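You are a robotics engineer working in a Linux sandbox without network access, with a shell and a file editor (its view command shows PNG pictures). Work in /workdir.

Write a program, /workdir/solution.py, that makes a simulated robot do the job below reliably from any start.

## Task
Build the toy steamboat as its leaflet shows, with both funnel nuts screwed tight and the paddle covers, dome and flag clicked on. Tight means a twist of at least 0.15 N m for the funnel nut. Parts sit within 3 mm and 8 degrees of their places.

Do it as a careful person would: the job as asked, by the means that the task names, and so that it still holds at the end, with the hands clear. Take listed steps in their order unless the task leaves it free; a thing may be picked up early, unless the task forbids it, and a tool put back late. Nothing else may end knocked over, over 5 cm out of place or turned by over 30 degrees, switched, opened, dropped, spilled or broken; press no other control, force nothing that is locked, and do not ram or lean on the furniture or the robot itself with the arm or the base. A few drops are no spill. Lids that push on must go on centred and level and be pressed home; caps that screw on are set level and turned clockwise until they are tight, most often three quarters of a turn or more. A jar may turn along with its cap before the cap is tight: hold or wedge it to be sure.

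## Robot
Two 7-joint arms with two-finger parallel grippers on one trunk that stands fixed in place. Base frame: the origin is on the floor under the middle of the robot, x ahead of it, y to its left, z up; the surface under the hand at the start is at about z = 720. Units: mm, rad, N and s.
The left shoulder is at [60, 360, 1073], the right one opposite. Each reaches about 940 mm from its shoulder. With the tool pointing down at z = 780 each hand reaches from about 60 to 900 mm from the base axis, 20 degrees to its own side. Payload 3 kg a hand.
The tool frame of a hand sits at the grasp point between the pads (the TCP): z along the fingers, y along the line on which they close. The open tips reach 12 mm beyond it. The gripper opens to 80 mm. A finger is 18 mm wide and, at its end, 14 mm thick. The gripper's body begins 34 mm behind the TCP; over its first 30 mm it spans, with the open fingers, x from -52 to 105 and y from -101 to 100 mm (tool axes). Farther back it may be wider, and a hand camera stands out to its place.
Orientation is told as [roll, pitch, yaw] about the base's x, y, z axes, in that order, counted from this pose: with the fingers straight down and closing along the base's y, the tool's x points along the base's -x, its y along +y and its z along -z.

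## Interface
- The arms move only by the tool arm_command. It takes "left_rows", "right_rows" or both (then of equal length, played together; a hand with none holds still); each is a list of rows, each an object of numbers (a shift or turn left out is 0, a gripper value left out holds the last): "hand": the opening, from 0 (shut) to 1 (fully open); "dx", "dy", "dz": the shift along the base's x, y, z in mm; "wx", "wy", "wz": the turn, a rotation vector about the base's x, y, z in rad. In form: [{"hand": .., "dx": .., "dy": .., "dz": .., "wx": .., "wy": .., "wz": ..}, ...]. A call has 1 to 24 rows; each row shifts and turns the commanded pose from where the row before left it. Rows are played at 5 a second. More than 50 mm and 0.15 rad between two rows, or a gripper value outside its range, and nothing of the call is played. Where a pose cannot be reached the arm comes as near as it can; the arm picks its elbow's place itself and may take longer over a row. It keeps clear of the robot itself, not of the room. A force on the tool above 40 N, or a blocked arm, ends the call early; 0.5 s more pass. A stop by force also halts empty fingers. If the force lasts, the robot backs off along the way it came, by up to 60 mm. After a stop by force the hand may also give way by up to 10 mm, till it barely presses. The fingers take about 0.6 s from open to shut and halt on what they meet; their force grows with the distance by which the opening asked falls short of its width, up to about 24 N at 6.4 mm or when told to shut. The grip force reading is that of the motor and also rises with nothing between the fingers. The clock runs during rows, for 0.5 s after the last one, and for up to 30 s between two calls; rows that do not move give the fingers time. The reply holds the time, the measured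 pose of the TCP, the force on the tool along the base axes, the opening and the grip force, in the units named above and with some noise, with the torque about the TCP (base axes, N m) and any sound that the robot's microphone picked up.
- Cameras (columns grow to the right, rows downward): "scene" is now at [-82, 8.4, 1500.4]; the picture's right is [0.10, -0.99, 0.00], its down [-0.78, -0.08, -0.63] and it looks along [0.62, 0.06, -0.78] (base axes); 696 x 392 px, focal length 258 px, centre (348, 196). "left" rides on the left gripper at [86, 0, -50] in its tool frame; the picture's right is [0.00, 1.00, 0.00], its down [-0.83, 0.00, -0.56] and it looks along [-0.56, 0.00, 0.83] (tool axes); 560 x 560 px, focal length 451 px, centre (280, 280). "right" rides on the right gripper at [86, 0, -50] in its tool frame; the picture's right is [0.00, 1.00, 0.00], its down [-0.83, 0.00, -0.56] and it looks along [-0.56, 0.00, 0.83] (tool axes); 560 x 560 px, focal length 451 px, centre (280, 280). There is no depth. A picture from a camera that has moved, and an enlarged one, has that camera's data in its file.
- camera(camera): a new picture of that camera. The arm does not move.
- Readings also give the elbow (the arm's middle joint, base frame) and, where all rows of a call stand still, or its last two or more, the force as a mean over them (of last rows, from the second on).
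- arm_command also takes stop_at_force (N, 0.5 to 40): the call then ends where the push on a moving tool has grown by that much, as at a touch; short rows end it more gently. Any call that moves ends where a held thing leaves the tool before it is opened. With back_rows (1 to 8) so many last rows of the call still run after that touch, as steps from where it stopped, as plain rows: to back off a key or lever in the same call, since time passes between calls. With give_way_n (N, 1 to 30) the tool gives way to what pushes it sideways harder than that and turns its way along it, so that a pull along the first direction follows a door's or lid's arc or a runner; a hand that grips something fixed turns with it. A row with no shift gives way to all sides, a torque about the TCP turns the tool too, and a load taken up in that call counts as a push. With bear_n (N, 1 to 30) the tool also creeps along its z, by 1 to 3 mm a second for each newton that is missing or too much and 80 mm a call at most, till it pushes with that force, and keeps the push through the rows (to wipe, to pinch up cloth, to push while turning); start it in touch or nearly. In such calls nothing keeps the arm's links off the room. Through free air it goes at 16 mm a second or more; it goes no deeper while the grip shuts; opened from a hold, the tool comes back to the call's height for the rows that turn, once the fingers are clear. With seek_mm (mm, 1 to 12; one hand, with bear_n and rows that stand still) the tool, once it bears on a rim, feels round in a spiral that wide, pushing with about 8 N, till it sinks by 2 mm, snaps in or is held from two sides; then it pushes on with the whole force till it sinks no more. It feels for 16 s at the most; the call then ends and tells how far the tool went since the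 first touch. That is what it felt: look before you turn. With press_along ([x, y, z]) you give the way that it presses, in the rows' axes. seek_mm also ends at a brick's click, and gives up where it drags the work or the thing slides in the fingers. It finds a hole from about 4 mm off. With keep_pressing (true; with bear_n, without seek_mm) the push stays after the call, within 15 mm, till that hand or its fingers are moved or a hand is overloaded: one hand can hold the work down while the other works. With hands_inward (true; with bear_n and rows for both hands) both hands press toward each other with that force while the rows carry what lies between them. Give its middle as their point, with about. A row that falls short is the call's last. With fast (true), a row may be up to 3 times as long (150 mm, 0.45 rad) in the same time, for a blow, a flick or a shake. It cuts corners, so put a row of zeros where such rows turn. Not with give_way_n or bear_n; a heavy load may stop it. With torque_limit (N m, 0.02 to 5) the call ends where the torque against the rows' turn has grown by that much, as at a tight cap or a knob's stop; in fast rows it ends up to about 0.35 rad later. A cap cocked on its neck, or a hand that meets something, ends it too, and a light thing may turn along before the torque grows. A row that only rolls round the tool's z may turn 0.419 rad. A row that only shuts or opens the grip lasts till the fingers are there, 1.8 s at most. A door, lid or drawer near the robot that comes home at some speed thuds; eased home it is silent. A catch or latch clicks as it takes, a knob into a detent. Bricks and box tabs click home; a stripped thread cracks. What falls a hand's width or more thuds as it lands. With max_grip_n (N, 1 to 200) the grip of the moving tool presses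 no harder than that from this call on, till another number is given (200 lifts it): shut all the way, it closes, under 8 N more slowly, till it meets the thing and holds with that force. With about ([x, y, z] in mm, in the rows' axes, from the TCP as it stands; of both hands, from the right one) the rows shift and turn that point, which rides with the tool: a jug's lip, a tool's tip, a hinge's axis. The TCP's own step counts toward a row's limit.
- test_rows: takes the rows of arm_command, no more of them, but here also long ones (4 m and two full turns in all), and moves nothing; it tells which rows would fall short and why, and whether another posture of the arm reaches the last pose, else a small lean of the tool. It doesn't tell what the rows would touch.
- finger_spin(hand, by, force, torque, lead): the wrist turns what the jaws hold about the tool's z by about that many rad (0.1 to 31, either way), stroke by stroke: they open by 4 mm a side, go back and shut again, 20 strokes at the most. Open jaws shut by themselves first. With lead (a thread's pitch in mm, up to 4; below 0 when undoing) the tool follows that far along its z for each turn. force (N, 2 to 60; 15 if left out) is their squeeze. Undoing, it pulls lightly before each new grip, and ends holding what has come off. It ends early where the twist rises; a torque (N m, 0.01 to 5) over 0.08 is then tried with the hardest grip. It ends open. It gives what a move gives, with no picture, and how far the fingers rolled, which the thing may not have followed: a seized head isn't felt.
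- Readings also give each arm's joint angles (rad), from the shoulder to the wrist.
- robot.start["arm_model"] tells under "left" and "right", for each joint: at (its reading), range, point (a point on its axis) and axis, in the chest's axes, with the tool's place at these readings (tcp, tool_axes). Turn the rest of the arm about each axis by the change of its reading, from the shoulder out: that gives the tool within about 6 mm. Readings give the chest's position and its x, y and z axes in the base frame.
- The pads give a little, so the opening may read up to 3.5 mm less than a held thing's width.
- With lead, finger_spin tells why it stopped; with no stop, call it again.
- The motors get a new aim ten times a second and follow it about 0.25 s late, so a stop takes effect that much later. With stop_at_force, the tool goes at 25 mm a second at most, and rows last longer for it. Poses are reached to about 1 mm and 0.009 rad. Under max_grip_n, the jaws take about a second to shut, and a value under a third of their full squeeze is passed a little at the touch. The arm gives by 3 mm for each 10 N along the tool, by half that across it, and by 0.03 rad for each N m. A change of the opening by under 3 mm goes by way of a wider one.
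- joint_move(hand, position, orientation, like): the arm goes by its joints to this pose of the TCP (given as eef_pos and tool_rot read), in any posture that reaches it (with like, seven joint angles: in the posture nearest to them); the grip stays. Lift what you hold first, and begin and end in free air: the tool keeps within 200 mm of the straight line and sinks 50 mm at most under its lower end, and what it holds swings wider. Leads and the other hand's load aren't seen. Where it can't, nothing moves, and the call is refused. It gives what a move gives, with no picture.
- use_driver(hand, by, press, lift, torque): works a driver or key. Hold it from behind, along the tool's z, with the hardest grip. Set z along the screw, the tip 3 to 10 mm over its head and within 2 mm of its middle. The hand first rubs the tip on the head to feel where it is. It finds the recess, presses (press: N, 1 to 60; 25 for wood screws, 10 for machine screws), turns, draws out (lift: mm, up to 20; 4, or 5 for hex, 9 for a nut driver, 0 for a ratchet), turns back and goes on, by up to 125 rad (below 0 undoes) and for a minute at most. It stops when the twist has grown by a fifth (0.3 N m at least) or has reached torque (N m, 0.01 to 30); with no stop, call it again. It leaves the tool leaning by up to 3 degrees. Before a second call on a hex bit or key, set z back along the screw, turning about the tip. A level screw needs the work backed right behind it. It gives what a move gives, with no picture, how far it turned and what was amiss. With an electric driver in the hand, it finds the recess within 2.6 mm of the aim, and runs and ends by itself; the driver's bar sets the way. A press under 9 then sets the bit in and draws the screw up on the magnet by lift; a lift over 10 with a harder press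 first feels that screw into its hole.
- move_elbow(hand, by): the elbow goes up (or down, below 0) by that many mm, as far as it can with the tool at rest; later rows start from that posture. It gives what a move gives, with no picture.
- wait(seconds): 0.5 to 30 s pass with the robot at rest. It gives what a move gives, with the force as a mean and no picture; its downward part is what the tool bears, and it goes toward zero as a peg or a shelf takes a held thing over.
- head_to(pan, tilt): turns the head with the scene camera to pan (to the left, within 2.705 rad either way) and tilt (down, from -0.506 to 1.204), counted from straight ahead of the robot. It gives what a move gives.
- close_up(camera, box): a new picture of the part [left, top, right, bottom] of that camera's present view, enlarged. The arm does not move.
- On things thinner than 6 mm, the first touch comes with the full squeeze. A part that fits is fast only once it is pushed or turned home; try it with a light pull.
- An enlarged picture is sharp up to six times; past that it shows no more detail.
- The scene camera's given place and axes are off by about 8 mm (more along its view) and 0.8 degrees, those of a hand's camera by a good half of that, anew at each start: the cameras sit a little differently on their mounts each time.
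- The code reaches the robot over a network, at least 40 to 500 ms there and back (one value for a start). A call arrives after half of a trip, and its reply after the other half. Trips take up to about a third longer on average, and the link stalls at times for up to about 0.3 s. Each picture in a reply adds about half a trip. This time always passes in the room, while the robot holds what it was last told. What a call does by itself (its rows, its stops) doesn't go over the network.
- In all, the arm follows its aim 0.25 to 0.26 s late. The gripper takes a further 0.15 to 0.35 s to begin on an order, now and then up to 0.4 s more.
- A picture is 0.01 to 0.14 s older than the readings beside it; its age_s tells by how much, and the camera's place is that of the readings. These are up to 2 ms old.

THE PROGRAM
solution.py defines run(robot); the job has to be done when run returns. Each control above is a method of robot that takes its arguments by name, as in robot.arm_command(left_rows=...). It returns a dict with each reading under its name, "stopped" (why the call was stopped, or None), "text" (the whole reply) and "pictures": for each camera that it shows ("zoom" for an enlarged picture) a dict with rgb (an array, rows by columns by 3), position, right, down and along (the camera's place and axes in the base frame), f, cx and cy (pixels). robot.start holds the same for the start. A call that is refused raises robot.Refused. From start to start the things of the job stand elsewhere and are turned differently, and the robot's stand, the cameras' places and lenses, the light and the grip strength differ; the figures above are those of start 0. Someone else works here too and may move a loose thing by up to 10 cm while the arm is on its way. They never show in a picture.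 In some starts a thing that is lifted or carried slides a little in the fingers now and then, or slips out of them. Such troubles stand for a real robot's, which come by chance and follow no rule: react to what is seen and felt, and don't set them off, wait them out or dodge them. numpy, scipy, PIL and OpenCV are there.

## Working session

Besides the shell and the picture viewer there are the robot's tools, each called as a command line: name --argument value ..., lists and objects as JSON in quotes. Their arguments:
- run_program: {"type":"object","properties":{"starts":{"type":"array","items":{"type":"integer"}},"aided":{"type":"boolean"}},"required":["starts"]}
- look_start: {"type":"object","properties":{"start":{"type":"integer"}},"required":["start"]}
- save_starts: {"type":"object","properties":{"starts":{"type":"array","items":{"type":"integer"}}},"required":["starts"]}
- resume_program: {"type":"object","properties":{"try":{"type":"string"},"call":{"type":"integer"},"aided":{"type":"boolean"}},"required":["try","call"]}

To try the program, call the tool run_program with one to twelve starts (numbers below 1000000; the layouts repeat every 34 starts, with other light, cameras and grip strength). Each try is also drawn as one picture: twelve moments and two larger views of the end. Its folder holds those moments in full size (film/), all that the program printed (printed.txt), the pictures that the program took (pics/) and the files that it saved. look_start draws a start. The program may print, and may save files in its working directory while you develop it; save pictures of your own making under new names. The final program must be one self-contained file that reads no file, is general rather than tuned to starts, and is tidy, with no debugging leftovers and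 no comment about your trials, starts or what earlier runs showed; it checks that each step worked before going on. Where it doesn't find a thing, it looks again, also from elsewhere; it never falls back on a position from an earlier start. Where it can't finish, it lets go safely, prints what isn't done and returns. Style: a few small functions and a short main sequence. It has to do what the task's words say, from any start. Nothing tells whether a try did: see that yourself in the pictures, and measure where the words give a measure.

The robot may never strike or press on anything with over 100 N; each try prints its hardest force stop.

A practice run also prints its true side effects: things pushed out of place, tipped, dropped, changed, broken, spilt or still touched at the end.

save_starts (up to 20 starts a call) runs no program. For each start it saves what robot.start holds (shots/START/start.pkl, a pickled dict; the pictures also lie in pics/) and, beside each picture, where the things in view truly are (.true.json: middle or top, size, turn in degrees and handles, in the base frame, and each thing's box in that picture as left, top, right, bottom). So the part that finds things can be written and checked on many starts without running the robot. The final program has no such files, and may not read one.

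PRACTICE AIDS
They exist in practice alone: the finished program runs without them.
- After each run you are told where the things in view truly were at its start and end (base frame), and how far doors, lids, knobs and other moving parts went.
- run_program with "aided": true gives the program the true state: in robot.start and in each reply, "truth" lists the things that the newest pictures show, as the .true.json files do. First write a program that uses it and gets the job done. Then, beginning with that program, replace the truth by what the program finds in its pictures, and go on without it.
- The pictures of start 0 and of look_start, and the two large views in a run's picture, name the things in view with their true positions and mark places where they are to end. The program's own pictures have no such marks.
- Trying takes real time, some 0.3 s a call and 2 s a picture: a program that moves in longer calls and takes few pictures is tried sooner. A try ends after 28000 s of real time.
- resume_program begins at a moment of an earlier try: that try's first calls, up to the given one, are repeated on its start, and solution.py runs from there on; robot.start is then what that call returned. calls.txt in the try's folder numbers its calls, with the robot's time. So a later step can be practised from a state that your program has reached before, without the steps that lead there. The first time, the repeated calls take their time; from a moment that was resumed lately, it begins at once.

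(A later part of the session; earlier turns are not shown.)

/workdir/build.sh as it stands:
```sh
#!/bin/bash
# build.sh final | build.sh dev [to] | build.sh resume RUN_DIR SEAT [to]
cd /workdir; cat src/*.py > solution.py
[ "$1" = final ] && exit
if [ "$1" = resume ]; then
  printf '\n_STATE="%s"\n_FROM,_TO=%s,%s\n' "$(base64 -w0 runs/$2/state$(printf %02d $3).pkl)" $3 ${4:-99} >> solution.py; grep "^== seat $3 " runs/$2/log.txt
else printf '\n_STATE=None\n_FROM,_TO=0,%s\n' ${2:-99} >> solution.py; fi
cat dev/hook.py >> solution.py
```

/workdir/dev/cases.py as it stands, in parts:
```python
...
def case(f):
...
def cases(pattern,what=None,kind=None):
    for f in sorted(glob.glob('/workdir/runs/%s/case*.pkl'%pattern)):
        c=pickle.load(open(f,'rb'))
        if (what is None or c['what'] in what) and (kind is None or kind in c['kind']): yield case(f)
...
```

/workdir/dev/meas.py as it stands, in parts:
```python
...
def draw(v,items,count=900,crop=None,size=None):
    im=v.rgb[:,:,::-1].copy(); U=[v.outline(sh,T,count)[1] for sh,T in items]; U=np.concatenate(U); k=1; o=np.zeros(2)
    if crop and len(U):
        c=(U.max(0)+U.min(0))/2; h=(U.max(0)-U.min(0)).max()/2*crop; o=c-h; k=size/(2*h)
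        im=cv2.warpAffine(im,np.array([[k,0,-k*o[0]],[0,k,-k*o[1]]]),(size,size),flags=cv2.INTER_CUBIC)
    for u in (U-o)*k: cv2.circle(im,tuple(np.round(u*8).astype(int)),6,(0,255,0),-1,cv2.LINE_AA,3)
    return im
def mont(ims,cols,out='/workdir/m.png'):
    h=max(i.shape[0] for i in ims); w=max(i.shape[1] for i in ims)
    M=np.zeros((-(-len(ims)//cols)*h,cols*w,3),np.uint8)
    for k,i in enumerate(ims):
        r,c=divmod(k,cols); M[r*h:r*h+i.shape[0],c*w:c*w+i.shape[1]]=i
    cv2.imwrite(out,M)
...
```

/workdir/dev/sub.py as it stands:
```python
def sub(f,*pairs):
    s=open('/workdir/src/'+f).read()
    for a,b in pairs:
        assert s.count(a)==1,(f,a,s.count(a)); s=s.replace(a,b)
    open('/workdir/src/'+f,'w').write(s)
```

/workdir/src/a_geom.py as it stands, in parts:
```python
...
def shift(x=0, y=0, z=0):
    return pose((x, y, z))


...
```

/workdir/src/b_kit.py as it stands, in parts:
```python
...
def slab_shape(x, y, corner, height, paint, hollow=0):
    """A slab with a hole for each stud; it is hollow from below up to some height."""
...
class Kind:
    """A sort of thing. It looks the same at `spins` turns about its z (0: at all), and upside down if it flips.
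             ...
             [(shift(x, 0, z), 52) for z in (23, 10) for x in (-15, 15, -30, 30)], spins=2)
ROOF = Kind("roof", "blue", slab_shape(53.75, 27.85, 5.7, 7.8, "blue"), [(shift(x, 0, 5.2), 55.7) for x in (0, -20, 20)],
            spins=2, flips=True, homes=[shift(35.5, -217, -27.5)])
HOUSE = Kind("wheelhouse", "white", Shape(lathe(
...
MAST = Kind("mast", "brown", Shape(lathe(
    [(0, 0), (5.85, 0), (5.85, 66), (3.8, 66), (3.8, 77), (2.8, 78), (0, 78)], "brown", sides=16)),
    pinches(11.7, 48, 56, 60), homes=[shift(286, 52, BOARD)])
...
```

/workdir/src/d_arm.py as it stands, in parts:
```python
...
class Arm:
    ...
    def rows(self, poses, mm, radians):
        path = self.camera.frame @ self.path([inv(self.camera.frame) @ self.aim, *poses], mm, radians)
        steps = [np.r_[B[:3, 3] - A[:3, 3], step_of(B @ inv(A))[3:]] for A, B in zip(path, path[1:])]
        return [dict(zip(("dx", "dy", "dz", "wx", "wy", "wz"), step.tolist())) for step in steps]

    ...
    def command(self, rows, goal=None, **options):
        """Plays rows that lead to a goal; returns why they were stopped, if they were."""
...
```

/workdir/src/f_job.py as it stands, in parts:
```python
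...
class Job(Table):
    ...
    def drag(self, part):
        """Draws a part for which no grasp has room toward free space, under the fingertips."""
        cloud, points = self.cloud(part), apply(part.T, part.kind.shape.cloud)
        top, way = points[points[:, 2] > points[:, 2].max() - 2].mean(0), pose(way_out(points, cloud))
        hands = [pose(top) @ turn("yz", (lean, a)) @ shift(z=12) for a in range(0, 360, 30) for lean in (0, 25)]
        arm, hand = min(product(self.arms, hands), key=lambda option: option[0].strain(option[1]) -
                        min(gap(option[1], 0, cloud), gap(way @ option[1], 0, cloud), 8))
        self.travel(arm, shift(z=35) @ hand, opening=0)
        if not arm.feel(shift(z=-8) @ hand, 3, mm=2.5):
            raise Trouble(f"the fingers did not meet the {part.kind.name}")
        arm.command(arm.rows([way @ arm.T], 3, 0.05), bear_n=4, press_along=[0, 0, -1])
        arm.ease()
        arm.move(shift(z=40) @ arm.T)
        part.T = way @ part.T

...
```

```bash
cd /workdir; export OMP_NUM_THREADS=1; python - <<'P'
exec(open('/workdir/dev/sub.py').read())
sub('f_job.py',("arm.command(arm.rows([way @ arm.T], 3, 0.05), bear_n=4,","arm.command([{}] * 7 + arm.rows([way @ arm.T], 3, 0.05), bear_n=4,"))
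sub('b_kit.py',('''ROOF = Kind("roof", "blue", slab_shape(53.75, 27.85, 5.7, 7.8, "blue"), [(shift(x, 0, 5.2), 55.7) for x in (0, -20, 20)],
            spins=2, flips=True, homes=[shift(35.5, -217, -27.5)])''','''ROOF = Kind("roof", "blue", slab_shape(53.75, 27.85, 5.7, 7.8, "blue"),
            [(shift(x, 0, 5.2), 55.7) for x in (0, -20, 20)], spins=2, flips=True, homes=[shift(35.5, -217, -27.5)])'''))
P
(timeout 500 python dev/mc.py 111 400 15 > /tmp/mc111.out 2>&1 &); timeout 520 python dev/mc.py 112 420 > /tmp/mc112.out 2>&1; cat /tmp/mc11[12].out | cut -c1-7 | sort | uniq -c; grep -hv "^OK   [123] " /tmp/mc11[12].out | cut -c1-260; awk 'length>120' src/*.py; python -m pyflakes --version
```

```text
     21 FAIL 12
    304 OK   1 
      1 OK   11
    295 OK   2 
    107 OK   3 
     34 OK   4 
      6 OK   5 
OK   4 15 flag side 6 (678, 145) [255  79] aside r 0>0 t90 | aside r 12>0 t90 | aside l 20>58 t19 | seat r 0>0 4s
OK   11 15 flag side 6 (528, -5) [267  23] drag | drag | drag | drag | aside r 0>0 t90 | aside l 12>0 t90 | aside l 12>0 t90 | aside l 12>0 t90 | aside l 12>0 t90 | aside r 20>58 t19 | seat r 0>0 10s
OK   5 15 flag side 18 (528, 145) [219 -11] drag | aside r 15>34 t56 | aside r 20>34 t43 | aside l 20>58 t19 | seat r 0>0 5s
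OK   4 15 flag side 14 (678, -5) [ 71 -99] aside r 37>0 t90 | aside r 12>0 t90 | aside r 20>58 t19 | seat r 0>0 3s
OK   4 15 flag side 14 (678, -5) [ 61 -94] aside r 0>0 t90 | aside r 12>0 t90 | aside r 20>58 t19 | seat r 0>0 4s
OK   4 15 flag side 18 (678, -5) [215  16] drag | aside r 12>0 t90 | aside r 20>58 t19 | seat r 0>0 2s
OK   4 15 flag side 18 (528, -5) [262   1] aside r 12>0 t90 | aside l 15>58 t32 | aside l 20>58 t19 | seat l 0>0 5s
OK   4 15 flag side 14 (628, 95) [ 97 -96] drag | aside r 12>0 t90 | aside r 20>58 t19 | seat r 0>0 2s
OK   5 15 flag side 14 (528, -5) [ 84 -89] aside l 40>0 t90 | aside l 12>0 t90 | aside l 15>58 t32 | aside r 20>58 t19 | seat r 0>0 6s
OK   4 15 flag side 14 (678, -5) [ 80 -88] aside r 12>0 t90 | aside r 12>0 t90 | aside r 20>58 t19 | seat r 0>0 4s
OK   5 15 flag side 14 (528, 145) [ 65 -89] drag | aside r 20>34 t43 | aside l 15>52 t38 | aside l 20>58 t19 | seat r 0>0 4s
OK   4 15 flag side 6 (578, 45) [206  33] drag | aside r 20>34 t43 | aside l 20>58 t19 | seat r 0>0 2s
OK   4 15 flag side 14 (678, -5) [ 109 -109] aside r 12>0 t90 | aside r 12>0 t90 | aside r 20>58 t19 | seat r 0>0 3s
OK   4 15 flag side 14 (628, 95) [  35 -133] aside l 15>40 t50 | aside r 12>0 t90 | aside r 20>58 t19 | seat r 0>0 4s
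OK   4 15 flag side 0 (628, 95) [ 351 -149] aside r 24>0 t90 | aside r 12>0 t90 | aside r 20>58 t19 | seat r 0>0 3s
OK   4 15 flag side 0 (678, 145) [211 -47] aside l 12>0 t90 | aside l 12>0 t90 | aside r 20>58 t19 | seat r 0>0 4s
OK   4 15 flag side 14 (678, 145) [ 90 -63] drag | aside l 20>34 t43 | aside r 20>58 t19 | seat r 0>0 3s
OK   4 15 flag side 14 (578, 45) [  45 -128] aside r 24>0 t90 | aside r 15>58 t32 | aside l 20>58 t19 | seat r 0>0 5s
OK   4 15 flag side 6 (628, 95) [214  51] aside r 52>0 t90 | aside r 12>0 t90 | aside r 20>58 t19 | seat r 0>0 3s
OK   4 15 flag side 0 (528, 145) [ 384 -190] aside l 12>0 t90 | aside l 15>58 t32 | aside l 20>58 t19 | seat l 0>0 6s
OK   4 15 flag side 14 (678, 145) [ 64 -80] drag | aside r 15>34 t56 | aside l 20>58 t19 | seat r 0>0 3s
OK   4 15 flag side 18 (578, 45) [208  24] aside r 13>0 t90 | aside r 12>0 t90 | aside l 20>58 t19 | seat r 0>0 3s
OK   4 15 flag side 6 (628, 95) [349  35] aside r 20>34 t43 | aside l 12>0 t90 | aside l 20>58 t19 | seat r 0>0 3s
OK   4 15 flag side 14 (528, -5) [ 75 -91] drag | aside l 15>58 t32 | aside r 20>58 t19 | seat r 0>0 3s
OK   5 15 flag side 14 (528, -5) [  63 -140] aside l 12>0 t90 | aside l 12>0 t90 | aside l 12>0 t90 | aside l 20>58 t19 | seat l 0>0 5s
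OK   4 15 flag side 0 (528, -5) [258 -69] aside r 12>0 t90 | aside r 12>0 t90 | aside l 20>58 t19 | seat l 0>0 4s
FAIL 12 15 flag side 18 (678, -5) [184  42] drag | drag | drag | drag | drag | drag | drag | drag | drag | drag | drag | drag 1s
OK   4 4 paddle cover over 18 (678, -5) [-303  -91] aside l 48>52 t80 | away r 0>0 t0 | aside r 65>25 t0 | seat r 0>0 1s
FAIL 12 14 dome over 18 (678, -5) [ 369 -130] aside r 48>40 t92 | aside r 48>40 t92 | aside r 48>40 t92 | aside r 48>40 t92 | aside r 48>40 t92 | aside r 48>40 t92 | aside r 48>40 t92 | aside r 48>40 t92 | aside r 48>40 t92 | aside r 48>40 t92 | aside r 48>40 
FAIL 12 14 dome over 18 (628, 95) [ 400 -154] aside r 48>40 t92 | aside r 48>40 t92 | aside r 48>40 t92 | aside r 48>40 t92 | aside r 48>40 t92 | aside r 48>40 t92 | aside r 48>40 t92 | aside r 48>40 t92 | aside r 48>40 t92 | aside r 48>40 t92 | aside r 48>40 
OK   4 5 cabin over 18 (678, -5) [  43 -134] away r 0>0 t0 | away r 0>0 t0 | aside r 30>64 t86 | seat r 50>40 4s
FAIL 12 14 dome over 18 (678, 145) [230 -73] aside r 30>64 t86 | aside r 48>40 t92 | aside l 48>40 t92 | aside l 48>40 t92 | aside r 48>40 t92 | aside l 48>40 t92 | aside l 48>40 t92 | aside r 48>40 t92 | aside l 48>40 t92 | aside l 48>40 t92 | aside r 48>40 t
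OK   4 15 flag side 18 (528, -5) [246  39] aside r 12>0 t90 | aside l 12>0 t90 | aside l 20>58 t19 | seat l 0>0 4s
FAIL 12 14 dome over 14 (578, 45) [216  33] aside r 48>40 t92 | aside r 48>40 t92 | aside r 48>40 t92 | aside r 48>40 t92 | aside r 48>40 t92 | aside r 48>40 t92 | aside r 48>40 t92 | aside r 48>40 t92 | aside r 48>40 t92 | aside r 48>40 t92 | aside r 48>40 t9
FAIL 12 14 dome over 14 (578, 45) [372 -48] aside r 48>40 t92 | aside r 48>40 t92 | aside r 48>40 t92 | aside r 48>40 t92 | aside r 48>40 t92 | aside r 48>40 t92 | aside r 48>40 t92 | aside r 48>40 t92 | aside r 48>40 t92 | aside r 48>40 t92 | aside r 48>40 t9
OK   4 12 duck side 0 (678, -5) [286 173] drag | away r 0>0 t0 | aside r 24>58 t6 | seat r 0>0 0s
OK   4 15 flag side 18 (628, 95) [148  63] drag | aside r 15>58 t32 | aside r 20>58 t19 | seat r 0>0 3s
FAIL 12 14 dome over 0 (628, 95) [163 -71] aside l 48>40 t92 | aside r 48>40 t92 | aside r 48>40 t92 | aside r 48>40 t92 | aside r 48>40 t92 | aside r 48>40 t92 | aside r 48>40 t92 | aside r 48>40 t92 | aside r 48>40 t92 | aside r 48>40 t92 | aside r 48>40 t92
FAIL 12 14 dome over 18 (528, 145) [ 405 -141] aside l 48>40 t92 | aside l 48>40 t92 | aside l 48>40 t92 | aside l 48>40 t92 | aside l 48>40 t92 | aside l 48>40 t92 | aside l 48>40 t92 | aside l 48>40 t92 | aside l 48>40 t92 | aside l 48>40 t92 | aside l 48>40
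FAIL 12 14 dome over 6 (528, 145) [ 127 -107] aside r 48>40 t92 | aside r 48>40 t92 | aside r 48>40 t92 | aside r 48>40 t92 | aside r 48>40 t92 | aside r 48>40 t92 | aside r 48>40 t92 | aside r 48>40 t92 | aside r 48>40 t92 | aside r 48>40 t92 | aside r 48>40 
FAIL 12 14 dome over 6 (578, 45) [271 -85] aside l 48>40 t92 | aside r 48>40 t92 | aside l 48>40 t92 | aside r 48>40 t92 | aside l 48>40 t92 | aside r 48>40 t92 | aside l 48>40 t92 | aside r 48>40 t92 | aside l 48>40 t92 | aside r 48>40 t92 | aside l 48>40 t92
FAIL 12 14 dome over 14 (628, 95) [230  67] aside r 30>64 t86 | aside r 48>40 t92 | aside r 48>40 t92 | aside r 48>40 t92 | aside r 48>40 t92 | aside r 48>40 t92 | aside r 48>40 t92 | aside r 48>40 t92 | aside r 48>40 t92 | aside r 48>40 t92 | aside r 48>40 t9
OK   4 5 cabin over 18 (678, 145) [  68 -155] drag | away r 0>0 t0 | aside l 30>64 t86 | seat l 50>40 2s
OK   5 15 flag side 14 (528, -5) [   2 -108] aside l 12>0 t90 | aside l 12>0 t90 | aside l 15>58 t32 | aside l 20>58 t19 | seat r 0>0 5s
OK   4 13 mast side 0 (528, -5) [222  40] drag | drag | aside l 13>64 t13 | seat r 38>52 3s
FAIL 12 14 dome over 18 (678, 145) [193 -79] aside r 30>64 t86 | aside r 48>40 t92 | aside l 48>40 t92 | aside l 48>40 t92 | aside r 48>40 t92 | aside l 48>40 t92 | aside l 48>40 t92 | aside r 48>40 t92 | aside l 48>40 t92 | aside l 48>40 t92 | aside r 48>40 t
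FAIL 12 12 duck side 14 (528, 145) [270  25] drag | drag | drag | drag | drag | drag | drag | drag | drag | drag | drag | drag 1s
OK   5 3 paddle cover over 6 (678, 145) [-128   51] drag | drag | aside l 30>64 t86 | aside l 50>40 t0 | seat l 0>0 2s
OK   4 15 flag side 0 (678, -5) [ 287 -184] aside r 20>34 t43 | aside r 37>0 t90 | aside r 20>52 t25 | seat r 0>0 4s
FAIL 12 14 dome over 0 (678, 145) [ 220 -130] aside r 48>40 t92 | aside r 48>40 t92 | aside r 48>40 t92 | aside r 48>40 t92 | aside r 48>40 t92 | aside r 48>40 t92 | aside r 48>40 t92 | aside r 48>40 t92 | aside r 48>40 t92 | aside r 48>40 t92 | aside r 48>40 
FAIL 12 14 dome over 6 (528, 145) [192 -46] aside l 48>40 t92 | aside r 48>40 t92 | aside r 48>40 t92 | aside r 48>40 t92 | aside r 48>40 t92 | aside r 48>40 t92 | aside r 48>40 t92 | aside r 48>40 t92 | aside r 48>40 t92 | aside r 48>40 t92 | aside r 48>40 t9
FAIL 12 14 dome over 0 (528, -5) [ 194 -103] aside l 48>40 t92 | aside l 48>40 t92 | aside r 48>40 t92 | aside r 48>40 t92 | aside l 48>40 t92 | aside l 48>40 t92 | aside r 48>40 t92 | aside r 48>40 t92 | aside l 48>40 t92 | aside l 48>40 t92 | aside r 48>40 t
FAIL 12 13 mast side 18 (528, -5) [246 111] drag | drag | drag | drag | drag | drag | drag | drag | drag | drag | drag | drag 2s
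OK   4 5 cabin over 6 (628, 95) [ 81 -98] drag | away r 0>0 t0 | aside r 30>64 t86 | seat l 50>40 3s
FAIL 12 14 dome over 6 (628, 95) [301 -98] aside r 48>40 t92 | aside r 48>40 t92 | aside l 48>40 t92 | aside r 48>40 t92 | aside l 48>40 t92 | aside r 48>40 t92 | aside l 48>40 t92 | aside r 48>40 t92 | aside l 48>40 t92 | aside r 48>40 t92 | aside l 48>40 t92
FAIL 12 14 dome over 6 (528, 145) [257 -98] aside l 30>64 t86 | aside r 48>40 t92 | aside r 48>40 t92 | aside r 48>40 t92 | aside r 48>40 t92 | aside r 48>40 t92 | aside r 48>40 t92 | aside r 48>40 t92 | aside r 48>40 t92 | aside r 48>40 t92 | aside r 48>40 t9
OK   4 13 mast side 18 (678, 145) [205  18] drag | drag | aside l 0>64 t26 | seat l 38>52 1s
OK   4 3 paddle cover over 14 (528, -5) [-126   24] drag | aside l 48>52 t80 | aside r 65>25 t0 | seat r 0>0 1s
OK   4 15 flag side 14 (528, 145) [  89 -117] drag | aside l 15>34 t56 | aside r 20>58 t19 | seat r 0>0 3s
FAIL 12 14 dome over 14 (528, 145) [355 -57] aside r 30>64 t86 | aside r 48>40 t92 | aside r 48>40 t92 | aside r 48>40 t92 | aside r 48>40 t92 | aside r 48>40 t92 | aside r 48>40 t92 | aside r 48>40 t92 | aside r 48>40 t92 | aside r 48>40 t92 | aside r 48>40 t
FAIL 12 14 dome over 14 (528, -5) [377 -98] aside r 48>40 t92 | aside l 48>40 t92 | aside l 30>64 t86 | aside r 48>40 t92 | aside l 48>40 t92 | aside l 30>64 t86 | aside r 48>40 t92 | aside l 48>40 t92 | aside l 30>64 t86 | aside r 48>40 t92 | aside l 48>40 t9
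OK   4 12 duck side 0 (678, 145) [271 122] away r 0>0 t0 | aside r 28>64 t52 | aside r 13>58 t19 | seat r 0>0 2s
python3.13: No module named pyflakes
```

```bash
cd /workdir; ./build.sh dev; echo '_DRAG={621.5:["ballast","funnel nut","dome","flag","funnel"]}' >> solution.py; python -c "
import ast;ast.parse(open('/workdir/solution.py').read())"
```

```text
(no output)
```

run_program --starts '[1,2,8,9,12,15,16,17]'

```text
start 1: the program ran to its end; ended at 1401 s after 853 calls; force stops 0; side effects: none; picture: runs/022_start1/film.png
truly, at the start (base frame, mm): ballast weight middle [624.0, -136.0, 740.0], turned 21.0 degrees; steamboat cabin middle [445.0, 65.0, 743.0], turned -88.0 degrees; cabin roof middle [361.0, 60.0, 741.0], turned -90.0 degrees; steamboat funnel middle [413.0, 171.0, 746.0], turned -30.0 degrees; paddle wheel middle [450.0, 306.0, 759.0], turned -90.0 degrees; steamboat funnel middle [316.0, 191.0, 737.0], turned 13.0 degrees; paddle wheel middle [370.0, 306.0, 759.0], turned -90.0 degrees; steamboat wheelhouse middle [550.0, 404.0, 744.0], turned -83.0 degrees; steamboat mast middle [630.0, -190.0, 768.0], turned -90.0 degrees; orange lifebuoy middle [517.0, -236.0, 732.0], turned 67.0 degrees; white lifebuoy middle [448.0, -49.0, 734.0], turned -138.0 degrees; purple lifebuoy middle [399.0, -110.0, 734.0], turned 90.0 degrees; duck captain middle [693.0, -230.0, 741.0], turned 105.0 degrees; funnel nut middle [313.0, -93.0, 727.0], turned -161.0 degrees; paddle cover middle [540.0, 295.0, 741.0], turned -86.0 degrees; funnel nut middle [448.0, -315.0, 727.0], turned 44.0 degrees
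truly, at the end (base frame, mm): steamboat cabin middle [579.0, 93.0, 779.0], turned -90.0 degrees; cabin roof middle [579.0, 93.0, 797.0], turned -90.0 degrees; steamboat funnel middle [579.0, 123.0, 818.0], turned -39.0 degrees; steamboat funnel middle [580.0, 65.0, 818.0], turned 13.0 degrees; steamboat wheelhouse middle [580.0, 11.0, 789.0], turned -128.0 degrees; steamboat mast middle [580.0, -80.0, 804.0], turned -90.0 degrees; orange lifebuoy middle [579.0, 176.0, 770.0], turned 100.0 degrees; white lifebuoy middle [579.0, 176.0, 781.0], turned -63.0 degrees; purple lifebuoy middle [578.0, 176.0, 792.0], turned -105.0 degrees; duck captain middle [580.0, -39.0, 786.0], turned -90.0 degrees; funnel nut middle [579.0, 123.0, 841.0], turned -176.0 degrees; paddle cover middle [513.0, 93.0, 777.0], turned -89.0 degrees; funnel nut middle [579.0, 65.0, 841.0], turned 19.0 degrees; paddle cover middle [645.0, 94.0, 777.0], turned 90.0 degrees; wheelhouse dome middle [580.0, 11.0, 816.0], turned -129.0 degrees; steamboat flag middle [581.0, -68.0, 843.0], turned -93.0 degrees
the fingers did not meet the flag
The steamboat is built.

start 2: the program ran to its end; ended at 1165 s after 696 calls; force stops 0; side effects: none; picture: runs/022_start2/film.png
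truly, at the start (base frame, mm): ballast weight middle [770.0, -241.0, 731.0], turned 48.0 degrees; steamboat cabin middle [417.0, 174.0, 743.0], turned 172.0 degrees; cabin roof middle [361.0, 10.0, 741.0], turned -90.0 degrees; steamboat funnel middle [307.0, -88.0, 737.0], turned 86.0 degrees; paddle wheel middle [450.0, 256.0, 759.0], turned -90.0 degrees; steamboat funnel middle [411.0, 334.0, 737.0], turned -3.0 degrees; paddle wheel middle [370.0, 256.0, 759.0], turned -90.0 degrees; steamboat wheelhouse middle [596.0, 283.0, 753.0], turned -7.0 degrees; steamboat mast middle [630.0, -240.0, 768.0], turned -90.0 degrees; orange lifebuoy middle [349.0, -150.0, 734.0], turned -138.0 degrees; white lifebuoy middle [443.0, -250.0, 734.0], turned -27.0 degrees; purple lifebuoy middle [552.0, -323.0, 725.0], turned 41.0 degrees; duck captain middle [440.0, -394.0, 741.0], turned -19.0 degrees; funnel nut middle [404.0, -81.0, 736.0], turned -78.0 degrees; paddle cover middle [513.0, 268.0, 741.0], turned 81.0 degrees; funnel nut middle [459.0, -190.0, 736.0], turned 91.0 degrees
truly, at the end (base frame, mm): ballast weight middle [576.0, 44.0, 776.0], turned 63.0 degrees; steamboat cabin middle [576.0, 44.0, 779.0], turned 90.0 degrees; cabin roof middle [576.0, 44.0, 797.0], turned -90.0 degrees; steamboat funnel middle [576.0, 15.0, 818.0], turned 87.0 degrees; steamboat funnel middle [577.0, 73.0, 818.0], turned -4.0 degrees; steamboat wheelhouse middle [577.0, -40.0, 789.0], turned 23.0 degrees; steamboat mast middle [575.0, -130.0, 804.0], turned -90.0 degrees; white lifebuoy middle [577.0, 125.0, 781.0], turned 18.0 degrees; purple lifebuoy middle [577.0, 127.0, 792.0], turned 42.0 degrees; duck captain middle [575.0, -89.0, 786.0], turned -90.0 degrees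; funnel nut middle [577.0, 73.0, 841.0], turned -97.0 degrees; paddle cover middle [511.0, 44.0, 777.0], turned 90.0 degrees; funnel nut middle [577.0, 15.0, 841.0], turned 71.0 degrees; paddle cover middle [643.0, 43.0, 777.0], turned 90.0 degrees; wheelhouse dome middle [577.0, -40.0, 816.0], turned 98.0 degrees; steamboat flag middle [575.0, -118.0, 843.0], turned -90.0 degrees
The steamboat is built.

start 8: the program ran to its end; ended at 1138 s after 646 calls; force stops 0; side effects: none; picture: runs/022_start8/film.png
truly, at the start (base frame, mm): ballast weight middle [383.0, 200.0, 740.0], turned 176.0 degrees; steamboat cabin middle [393.0, -104.0, 743.0], turned -87.0 degrees; cabin roof middle [311.0, 110.0, 741.0], turned -90.0 degrees; steamboat funnel middle [268.0, 205.0, 737.0], turned 46.0 degrees; paddle wheel middle [400.0, 356.0, 759.0], turned -90.0 degrees; steamboat funnel middle [441.0, 309.0, 746.0], turned 178.0 degrees; paddle wheel middle [320.0, 356.0, 759.0], turned -90.0 degrees; steamboat wheelhouse middle [301.0, 8.0, 753.0], turned -13.0 degrees; steamboat mast middle [580.0, -140.0, 768.0], turned -90.0 degrees; orange lifebuoy middle [454.0, -228.0, 725.0], turned -126.0 degrees; white lifebuoy middle [368.0, -236.0, 725.0], turned -118.0 degrees; purple lifebuoy middle [547.0, -184.0, 733.0], turned -17.0 degrees; duck captain middle [695.0, -123.0, 741.0], turned 113.0 degrees; funnel nut middle [514.0, -286.0, 727.0], turned -94.0 degrees; paddle cover middle [484.0, 485.0, 732.0], turned 66.0 degrees; funnel nut middle [378.0, 4.0, 736.0], turned 37.0 degrees
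truly, at the end (base frame, mm): steamboat cabin middle [529.0, 144.0, 779.0], turned -90.0 degrees; cabin roof middle [529.0, 143.0, 797.0], turned -90.0 degrees; steamboat funnel middle [530.0, 114.0, 818.0], turned 45.0 degrees; steamboat funnel middle [529.0, 172.0, 818.0], turned 179.0 degrees; steamboat wheelhouse middle [530.0, 60.0, 789.0], turned 46.0 degrees; steamboat mast middle [530.0, -29.0, 804.0], turned -90.0 degrees; orange lifebuoy middle [529.0, 225.0, 770.0], turned -36.0 degrees; white lifebuoy middle [528.0, 226.0, 781.0], turned 48.0 degrees; purple lifebuoy middle [527.0, 225.0, 792.0], turned 12.0 degrees; duck captain middle [531.0, 11.0, 786.0], turned -90.0 degrees; funnel nut middle [529.0, 114.0, 841.0], turned -113.0 degrees; paddle cover middle [463.0, 143.0, 777.0], turned 91.0 degrees; funnel nut middle [528.0, 172.0, 841.0], turned 178.0 degrees; paddle cover middle [595.0, 144.0, 777.0], turned -89.0 degrees; wheelhouse dome middle [530.0, 60.0, 816.0], turned -141.0 degrees; steamboat flag middle [530.0, -17.0, 843.0], turned -89.0 degrees
The steamboat is built.

start 9: the program ran to its end; ended at 1146 s after 683 calls; force stops 0; side effects: none; picture: runs/022_start9/film.png
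truly, at the start (base frame, mm): ballast weight middle [531.0, -134.0, 740.0], turned -44.0 degrees; steamboat cabin middle [545.0, 65.0, 743.0], turned -88.0 degrees; cabin roof middle [461.0, 60.0, 741.0], turned -90.0 degrees; steamboat funnel middle [722.0, 260.0, 746.0], turned 28.0 degrees; paddle wheel middle [550.0, 306.0, 759.0], turned -90.0 degrees; steamboat funnel middle [480.0, 425.0, 737.0], turned 69.0 degrees; paddle wheel middle [470.0, 306.0, 759.0], turned -90.0 degrees; steamboat wheelhouse middle [533.0, 245.0, 753.0], turned 89.0 degrees; steamboat mast middle [730.0, -190.0, 768.0], turned -90.0 degrees; orange lifebuoy middle [467.0, -143.0, 734.0], turned 82.0 degrees; white lifebuoy middle [659.0, -302.0, 725.0], turned 176.0 degrees; purple lifebuoy middle [581.0, -265.0, 725.0], turned 29.0 degrees; duck captain middle [535.0, -74.0, 750.0], turned 12.0 degrees; funnel nut middle [465.0, -45.0, 736.0], turned -90.0 degrees; paddle cover middle [632.0, 261.0, 741.0], turned 18.0 degrees; funnel nut middle [414.0, -140.0, 727.0], turned -96.0 degrees
truly, at the end (base frame, mm): steamboat cabin middle [678.0, 95.0, 779.0], turned 89.0 degrees; cabin roof middle [678.0, 95.0, 797.0], turned -91.0 degrees; steamboat funnel middle [678.0, 124.0, 818.0], turned 24.0 degrees; steamboat funnel middle [678.0, 67.0, 818.0], turned 66.0 degrees; steamboat wheelhouse middle [677.0, 13.0, 789.0], turned 89.0 degrees; steamboat mast middle [675.0, -77.0, 804.0], turned -90.0 degrees; orange lifebuoy middle [680.0, 178.0, 770.0], turned 158.0 degrees; white lifebuoy middle [679.0, 177.0, 781.0], turned -140.0 degrees; purple lifebuoy middle [680.0, 178.0, 792.0], turned 29.0 degrees; duck captain middle [676.0, -36.0, 786.0], turned -91.0 degrees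; funnel nut middle [678.0, 125.0, 841.0], turned -106.0 degrees; paddle cover middle [744.0, 95.0, 777.0], turned 90.0 degrees; funnel nut middle [677.0, 67.0, 841.0], turned -10.0 degrees; paddle cover middle [612.0, 97.0, 777.0], turned 90.0 degrees; wheelhouse dome middle [677.0, 13.0, 816.0], turned -162.0 degrees; steamboat flag middle [675.0, -65.0, 843.0], turned -92.0 degrees
the hand met something on its way to the funnel nut
The steamboat is built.

start 12: the program ran to its end; ended at 1355 s after 775 calls; force stops 0; side effects: none; picture: runs/022_start12/film.png
truly, at the start (base frame, mm): ballast weight middle [369.0, 129.0, 736.0], turned 165.0 degrees; steamboat cabin middle [495.0, -35.0, 743.0], turned -88.0 degrees; cabin roof middle [411.0, -40.0, 741.0], turned -90.0 degrees; steamboat funnel middle [598.0, 157.0, 746.0], turned -17.0 degrees; paddle wheel middle [500.0, 206.0, 759.0], turned -90.0 degrees; steamboat funnel middle [551.0, 304.0, 737.0], turned 168.0 degrees; paddle wheel middle [420.0, 206.0, 759.0], turned -90.0 degrees; steamboat wheelhouse middle [482.0, 119.0, 753.0], turned -171.0 degrees; steamboat mast middle [680.0, -290.0, 768.0], turned -90.0 degrees; orange lifebuoy middle [555.0, -285.0, 734.0], turned -90.0 degrees; white lifebuoy middle [494.0, -241.0, 734.0], turned 127.0 degrees; purple lifebuoy middle [499.0, -367.0, 725.0], turned 78.0 degrees; duck captain middle [585.0, -341.0, 741.0], turned -176.0 degrees; funnel nut middle [386.0, -267.0, 736.0], turned -107.0 degrees; paddle cover middle [511.0, 393.0, 732.0], turned -6.0 degrees; funnel nut middle [415.0, -210.0, 736.0], turned -90.0 degrees
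truly, at the end (base frame, mm): steamboat cabin middle [627.0, -6.0, 779.0], turned -90.0 degrees; cabin roof middle [627.0, -6.0, 797.0], turned -90.0 degrees; steamboat funnel middle [627.0, 23.0, 818.0], turned -19.0 degrees; steamboat funnel middle [627.0, -35.0, 818.0], turned 167.0 degrees; paddle wheel middle [562.0, -6.0, 759.0], turned -90.0 degrees; steamboat wheelhouse middle [626.0, -89.0, 789.0], turned 172.0 degrees; steamboat mast middle [626.0, -179.0, 804.0], turned -90.0 degrees; orange lifebuoy middle [628.0, 76.0, 770.0], turned -76.0 degrees; white lifebuoy middle [627.0, 76.0, 781.0], turned -173.0 degrees; purple lifebuoy middle [628.0, 75.0, 792.0], turned 78.0 degrees; duck captain middle [626.0, -138.0, 786.0], turned -90.0 degrees; funnel nut middle [627.0, -35.0, 841.0], turned -154.0 degrees; paddle cover middle [561.0, -6.0, 777.0], turned -90.0 degrees; funnel nut middle [627.0, 23.0, 841.0], turned -111.0 degrees; paddle cover middle [693.0, -6.0, 777.0], turned 90.0 degrees; wheelhouse dome middle [626.0, -89.0, 816.0], turned 176.0 degrees
the ballast slipped out of the fingers
the roof slipped out of the fingers
The steamboat is built.

start 15: the program ran to its end; ended at 1245 s after 712 calls; force stops 0; side effects: none; picture: runs/022_start15/film.png
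truly, at the start (base frame, mm): ballast weight middle [519.0, -422.0, 731.0], turned -110.0 degrees; steamboat cabin middle [545.0, -85.0, 743.0], turned -88.0 degrees; cabin roof middle [461.0, -90.0, 741.0], turned -90.0 degrees; steamboat funnel middle [630.0, 192.0, 746.0], turned 25.0 degrees; paddle wheel middle [550.0, 156.0, 759.0], turned -90.0 degrees; steamboat funnel middle [500.0, 248.0, 737.0], turned 72.0 degrees; paddle wheel middle [470.0, 156.0, 759.0], turned -90.0 degrees; steamboat wheelhouse middle [652.0, 280.0, 744.0], turned -155.0 degrees; steamboat mast middle [730.0, -340.0, 768.0], turned -90.0 degrees; orange lifebuoy middle [775.0, -368.0, 733.0], turned 153.0 degrees; white lifebuoy middle [486.0, 68.0, 734.0], turned 64.0 degrees; purple lifebuoy middle [442.0, -415.0, 725.0], turned 69.0 degrees; duck captain middle [764.0, -300.0, 750.0], turned -4.0 degrees; funnel nut middle [422.0, 115.0, 733.0], turned 179.0 degrees; paddle cover middle [629.0, 84.0, 741.0], turned -176.0 degrees; funnel nut middle [450.0, -274.0, 736.0], turned -134.0 degrees
truly, at the end (base frame, mm): steamboat cabin middle [678.0, -57.0, 779.0], turned -89.0 degrees; cabin roof middle [678.0, -56.0, 797.0], turned -89.0 degrees; steamboat funnel middle [677.0, -27.0, 818.0], turned 25.0 degrees; steamboat funnel middle [679.0, -85.0, 818.0], turned 74.0 degrees; steamboat wheelhouse middle [679.0, -139.0, 789.0], turned 115.0 degrees; steamboat mast middle [681.0, -229.0, 804.0], turned -90.0 degrees; orange lifebuoy middle [676.0, 26.0, 770.0], turned 85.0 degrees; purple lifebuoy middle [676.0, 25.0, 792.0], turned 69.0 degrees; duck captain middle [680.0, -188.0, 786.0], turned -88.0 degrees; funnel nut middle [677.0, -27.0, 841.0], turned 56.0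 degrees; paddle cover middle [744.0, -55.0, 777.0], turned -89.0 degrees; funnel nut middle [679.0, -85.0, 841.0], turned -155.0 degrees; paddle cover middle [612.0, -57.0, 777.0], turned -89.0 degrees; wheelhouse dome middle [679.0, -139.0, 816.0], turned -23.0 degrees; steamboat flag middle [681.0, -217.0, 843.0], turned -89.0 degrees
The steamboat is built.

start 16: the program ran to its end; ended at 3695 s after 1997 calls; force stops 0; side effects: boat mast on the floor; picture: runs/022_start16/film.png
truly, at the start (base frame, mm): ballast weight middle [485.0, -288.0, 731.0], turned 86.0 degrees; steamboat cabin middle [395.0, 65.0, 743.0], turned -88.0 degrees; cabin roof middle [311.0, 60.0, 741.0], turned -90.0 degrees; steamboat funnel middle [296.0, 149.0, 746.0], turned -54.0 degrees; paddle wheel middle [400.0, 306.0, 759.0], turned -90.0 degrees; steamboat funnel middle [483.0, 258.0, 746.0], turned 72.0 degrees; paddle wheel middle [320.0, 306.0, 759.0], turned -90.0 degrees; steamboat wheelhouse middle [379.0, 234.0, 753.0], turned -156.0 degrees; steamboat mast middle [580.0, -190.0, 768.0], turned -90.0 degrees; orange lifebuoy middle [526.0, -237.0, 732.0], turned -99.0 degrees; white lifebuoy middle [380.0, -199.0, 734.0], turned -107.0 degrees; purple lifebuoy middle [600.0, -136.0, 734.0], turned 3.0 degrees; duck captain middle [311.0, -165.0, 750.0], turned -42.0 degrees; funnel nut middle [397.0, 173.0, 736.0], turned 165.0 degrees; paddle cover middle [436.0, 412.0, 732.0], turned -31.0 degrees; funnel nut middle [275.0, -90.0, 734.0], turned -112.0 degrees
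truly, at the end (base frame, mm): steamboat cabin middle [527.0, 94.0, 779.0], turned -90.0 degrees; cabin roof middle [527.0, 94.0, 797.0], turned -90.0 degrees; steamboat funnel middle [527.0, 65.0, 818.0], turned -53.0 degrees; steamboat funnel middle [527.0, 123.0, 818.0], turned 72.0 degrees; steamboat wheelhouse middle [527.0, 12.0, 789.0], turned -170.0 degrees; steamboat mast middle [366.0, -606.0, 6.0], turned -174.0 degrees; orange lifebuoy middle [526.0, 176.0, 770.0], turned -67.0 degrees; white lifebuoy middle [527.0, 176.0, 781.0], turned 13.0 degrees; purple lifebuoy middle [526.0, 177.0, 792.0], turned -12.0 degrees; duck captain middle [527.0, -38.0, 786.0], turned -91.0 degrees; funnel nut middle [527.0, 123.0, 841.0], turned 147.0 degrees; paddle cover middle [461.0, 94.0, 777.0], turned -90.0 degrees; funnel nut middle [527.0, 65.0, 841.0], turned -31.0 degrees; paddle cover middle [593.0, 94.0, 777.0], turned -89.0 degrees; wheelhouse dome middle [527.0, 12.0, 816.0], turned -1.0 degrees; steamboat flag middle [399.0, -34.0, 740.0], turned -90.0 degrees
the left arm did not arrive: stopped in row 1 (left hand): the held thing left the tool; t
the cabin slipped out of the fingers
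the mast slipped out of the fingers
the mast is no longer where it was
the mast is no longer where it was
FAILED 13
FAILED 15
Not done: mast, flag

start 17: the program ran to its end; ended at 1187 s after 662 calls; force stops 0; side effects: none; picture: runs/022_start17/film.png
truly, at the start (base frame, mm): ballast weight middle [401.0, -35.0, 740.0], turned 139.0 degrees; steamboat cabin middle [445.0, 65.0, 743.0], turned -88.0 degrees; cabin roof middle [361.0, 60.0, 741.0], turned -90.0 degrees; steamboat funnel middle [462.0, -30.0, 746.0], turned -121.0 degrees; paddle wheel middle [450.0, 306.0, 759.0], turned -90.0 degrees; steamboat funnel middle [403.0, 427.0, 737.0], turned -98.0 degrees; paddle wheel middle [370.0, 306.0, 759.0], turned -90.0 degrees; steamboat wheelhouse middle [452.0, 168.0, 753.0], turned -37.0 degrees; steamboat mast middle [630.0, -190.0, 768.0], turned -90.0 degrees; orange lifebuoy middle [504.0, -299.0, 725.0], turned 92.0 degrees; white lifebuoy middle [384.0, -167.0, 734.0], turned 86.0 degrees; purple lifebuoy middle [439.0, -157.0, 734.0], turned -44.0 degrees; duck captain middle [339.0, -115.0, 750.0], turned -46.0 degrees; funnel nut middle [497.0, -157.0, 736.0], turned 137.0 degrees; paddle cover middle [577.0, 290.0, 741.0], turned -19.0 degrees; funnel nut middle [387.0, 213.0, 736.0], turned 46.0 degrees
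truly, at the end (base frame, mm): steamboat cabin middle [578.0, 93.0, 779.0], turned -91.0 degrees; cabin roof middle [578.0, 93.0, 797.0], turned -91.0 degrees; steamboat funnel middle [579.0, 122.0, 818.0], turned -120.0 degrees; steamboat funnel middle [577.0, 64.0, 818.0], turned -96.0 degrees; steamboat wheelhouse middle [577.0, 10.0, 789.0], turned -22.0 degrees; steamboat mast middle [575.0, -79.0, 804.0], turned -90.0 degrees; orange lifebuoy middle [579.0, 175.0, 770.0], turned 136.0 degrees; white lifebuoy middle [578.0, 175.0, 781.0], turned 175.0 degrees; purple lifebuoy middle [579.0, 174.0, 792.0], turned 121.0 degrees; duck captain middle [576.0, -39.0, 786.0], turned -90.0 degrees; funnel nut middle [578.0, 64.0, 841.0], turned 116.0 degrees; paddle cover middle [644.0, 92.0, 777.0], turned -91.0 degrees; funnel nut middle [578.0, 122.0, 841.0], turned 25.0 degrees; paddle cover middle [512.0, 94.0, 777.0], turned -90.0 degrees; wheelhouse dome middle [577.0, 10.0, 816.0], turned -21.0 degrees; steamboat flag middle [576.0, -67.0, 843.0], turned -94.0 degrees
The steamboat is built.
```

```bash
cd /workdir; sed -n '/== seat 13/,/FAILED/p' runs/022_start16/log.txt | sed 's/q\[[^]]*\]//' | cut -c1-190 | head -34; echo ...; sed -n '/== seat 13/,/FAILED/p' runs/022_start16/log.txt | grep -v "^   #" | grep -v "plan" | cut -c1-170 | sed -n '4,30p'
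```

```text
== seat 13 mast after call 502 cpu 37
 plan mast seat  right take [286.3 52.2 21.0 | -0.3 -0.3 105] put [174.8 -0.3 56.0 | 0.0 0.0 105] w12 0.0s
   #504 1169s l 10 [-151.5 -128.9 221.7 | -0.1 -0.3 45] F[-0.1 -0.7  0.4] o42.3    
   #505 1171s l joint_move [-505.2 -148.5 316.0 | -0.1 -0.4 70] F[ 0.9 -0.1  0.8] o42.3    
   #508 1176s r 15 [284.0 51.7 77.2 | 0.2 -0.3 165] F[-0.6  0.4 -0.1] o27.7    
   #511 1181s r 11 [285.5 53.5 71.9 | -0.2 -0.1 105] F[ 0.7 -0.1  0. ] o27.7    
 refit mast  [285.7 51.0 -35.2 | 0.0 0.0 -9] moved 1.3 sup 0.58 sc 0.57 0.59 img 42
 plan mast seat  right take [285.7 51.0 21.0 | 0.0 0.0 105] put [174.8 -0.3 56.0 | 0.0 0.0 105] w12 0.0s
   #514 1184s r 4 [285.5 51.4 71.1 | -0.2 -0.1 105] F[-0.9  0.2  0.3] o27.7   
   #515 1186s r 6 [287.0 51.3 51.8 | -0.2 -0.1 105] F[-0.1 -0.6 -0.1] o27.7 stop=5  
   #516 1187s r 1 [285.8 51.3 50.9 | -0.2 -0.1 105] F[-0.5  0.5  0.4] o27.7 stop=5  
   #517 1190s r 8 [285.2 51.3 23.5 | 0.3 -0.1 105] F[ 0.6  0.1 -0.3] o27.7 stop=5   
   #518 1191s r 1 [285.2 51.3 22.0 | 0.3 -0.1 105] F[-0.   0.   0.2] o27.7 stop=5  
   #519 1192s r 1 [286.0 51.4 20.9 | -0.2 -0.2 105] F[-0.1  0.8  0.4] o27.7 stop=5  
   #520 1194s r 1 [285.4 51.2 20.1 | -0.2 -0.2 105] F[-0.2 -0.6 -1. ] o27.7 stop=5  
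   #521 1196s r 3 [285.5 51.4 20.4 | -0.2 0.3 105] F[-0.3  1.3 -0.5] o11.3   
   #522 1198s r 7 [285.6 50.1 55.5 | -0.2 0.3 105] F[0.1 0.1 0.1] o11.3 stop=7   
   #524 1200s r 6 part [175.6 -0.6 29.1 | 0.2 0.1 105] F[ 0.8 -0.3  3.6] o7.4   
 in hand mast slip [-1.7 -0.2 -16.8 | 0.3 10.9 0] sup 0.18 sc 0.11 img 43
 hull 1.5 -2.5 -0.0 0.59
   #527 1204s r 5 part [175.3 -0.6 28.9 | -0.0 -0.0 105] F[-0.5 -0.2  0.1] o6.4   
PRINT the mast slipped out of the fingers
   #528 1206s r 4 [175.2 -2.5 119.9 | 10.4 2.4 105] F[ 0.3 -0.5 -0.1] o6.4 stop=10  
   #530 1209s r 8 [148.3 -132.5 218.3 | -0.1 0.2 135] F[-0.6 -0.4 -0.2] o6.4    
   #531 1212s r joint_move [694.8 -151.7 316.3 | 0.1 -0.2 110] F[-0.3  0.2  0.3] o6.4    
survey 44: dome 328 -256 t17; mast -29 -78 t90; orange 334 -1 t22; white  294 -148 t0; purple 232 71 t0; flag 239 -58 t0 MISSING []
 plan mast seat  NONE 0.3s
 plan mast aside  NONE 0.3s
   #541 1226s l 16 [-23.3 -101.7 77.4 | 19.8 5.7 105] F[ 0.6  0.6 -0.3] o80.2    
   #544 1230s l 10 [-28.7 -75.8 79.2 | 0.0 0.4 75] F[-0.8 -0.9  0.6] o80.2    
 refit mast LOST [-68.5 -78.9 6.0 | -0.4 90.1 71] moved 0.0 sup 0.17 sc 0.01 0.09 img 45
   #547 1237s l 20 [0.9 -95.2 71.1 | 13.3 22.5 -30] F[-0.8 -0.3  0.8] o80.2    
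 refit mast LOST [-68.5 -78.9 6.0 | -0.4 90.1 71] moved 0.0 sup 0.13 sc 0.01 0.09 0.00 img 46
PRINT the mast is no longer where it was
...
 hull 1.5 -2.5 -0.0 0.59
PRINT the mast slipped out of the fingers
survey 44: dome 328 -256 t17; mast -29 -78 t90; orange 334 -1 t22; white  294 -148 t0; purple 232 71 t0; flag 239 -58 t0 MISSING []
 refit mast LOST [-68.5 -78.9 6.0 | -0.4 90.1 71] moved 0.0 sup 0.17 sc 0.01 0.09 img 45
 refit mast LOST [-68.5 -78.9 6.0 | -0.4 90.1 71] moved 0.0 sup 0.13 sc 0.01 0.09 0.00 img 46
PRINT the mast is no longer where it was
survey 47: dome 325 -257 t24; mast -29 -78 t90; orange 334 -1 t22; white  294 -148 t0; purple 232 71 t0; flag 239 -58 t0 MISSING []
 refit mast LOST [-68.4 -79.5 7.0 | -1.4 91.0 72] moved 0.0 sup 0.21 sc 0.00 0.08 img 48
 refit mast LOST [-68.4 -79.5 7.0 | -1.4 91.0 72] moved 0.0 sup 0.16 sc 0.00 0.08 0.00 img 49
PRINT the mast is no longer where it was
survey 50: dome 326 -256 t0; mast 26 -80 t96; orange 331 -3 t24; white  292 -148 t0; purple 231 71 t0; flag 239 -58 t0 MISSING []
 refit mast LOST [65.5 -81.4 12.8 | -3.0 -96.1 -79] moved 0.0 sup 0.14 sc 0.00 0.03 img 51
 refit mast LOST [65.5 -81.4 12.8 | -3.0 -96.1 -79] moved 0.0 sup 0.11 sc 0.00 0.03 0.00 img 52
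PRINT the mast is no longer where it was
survey 53: dome 328 -256 t18; orange 334 -1 t22; white  293 -150 t7; purple 232 71 t0; flag 239 -58 t0 MISSING ['mast']
PRINT the mast is not in sight
survey 54: dome 325 -257 t24; orange 334 -1 t22; white  294 -148 t0; purple 232 71 t0; flag 239 -58 t0 MISSING ['mast']
PRINT the mast is not in sight
PRINT the left arm did not arrive: it fell short
PRINT the mast is not in sight
survey 55: dome 325 -257 t25; mast -29 -78 t89; orange 334 -1 t22; white  294 -148 t0; purple 232 71 t0; flag 239 -57 t0 MISSING []
 refit mast LOST [-68.5 -78.2 5.9 | 1.2 89.2 96] moved 0.0 sup 0.20 sc 0.00 0.09 img 56
 refit mast LOST [-68.5 -78.2 5.9 | 1.2 89.2 96] moved 0.0 sup 0.15 sc 0.00 0.09 0.00 img 57
PRINT the mast is no longer where it was
survey 58: dome 325 -257 t24; orange 334 -1 t22; white  294 -148 t0; purple 232 71 t0; flag 239 -58 t0 MISSING ['mast']
PRINT the mast is not in sight
survey 59: dome 325 -255 t0; orange 331 -3 t23; white  292 -149 t0; purple 231 71 t0; flag 239 -58 t0 MISSING ['mast']
```

```bash
cd /workdir; export OMP_NUM_THREADS=1; python - <<'P'
exec(open('/workdir/dev/cases.py').read())
c=case('/workdir/runs/022_start16/case043.pkl')
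g=next(cases('022_start17',['grasp'],'mast'))
mont([draw(c['views'][0],[(MAST.shape,c['hand']@inv(c['out']))],100),draw(g['views'][0],[(MAST.shape,g['hand']@inv(g['out']))],100)],2)
P
sed -n '520,531p' runs/022_start16/calls.txt | cut -c1-330; ls runs/022_start16 | grep -v "^case\|^o[0-9]\|^state"; ls runs/022_start16/pics | wc -l
```

```text
520 1193.5 s arm_command
521 1195.5 s arm_command
522 1197.9 s arm_command
523 1198.4 s test_rows
524 1200.5 s arm_command
525 1201.0 s camera
526 1202.0 s test_rows
527 1204.0 s arm_command
528 1205.8 s arm_command
529 1206.3 s test_rows
530 1208.9 s arm_command
531 1211.8 s joint_move
calls.txt
film
film.png
log.txt
pics
printed.txt
solution.py
820
```

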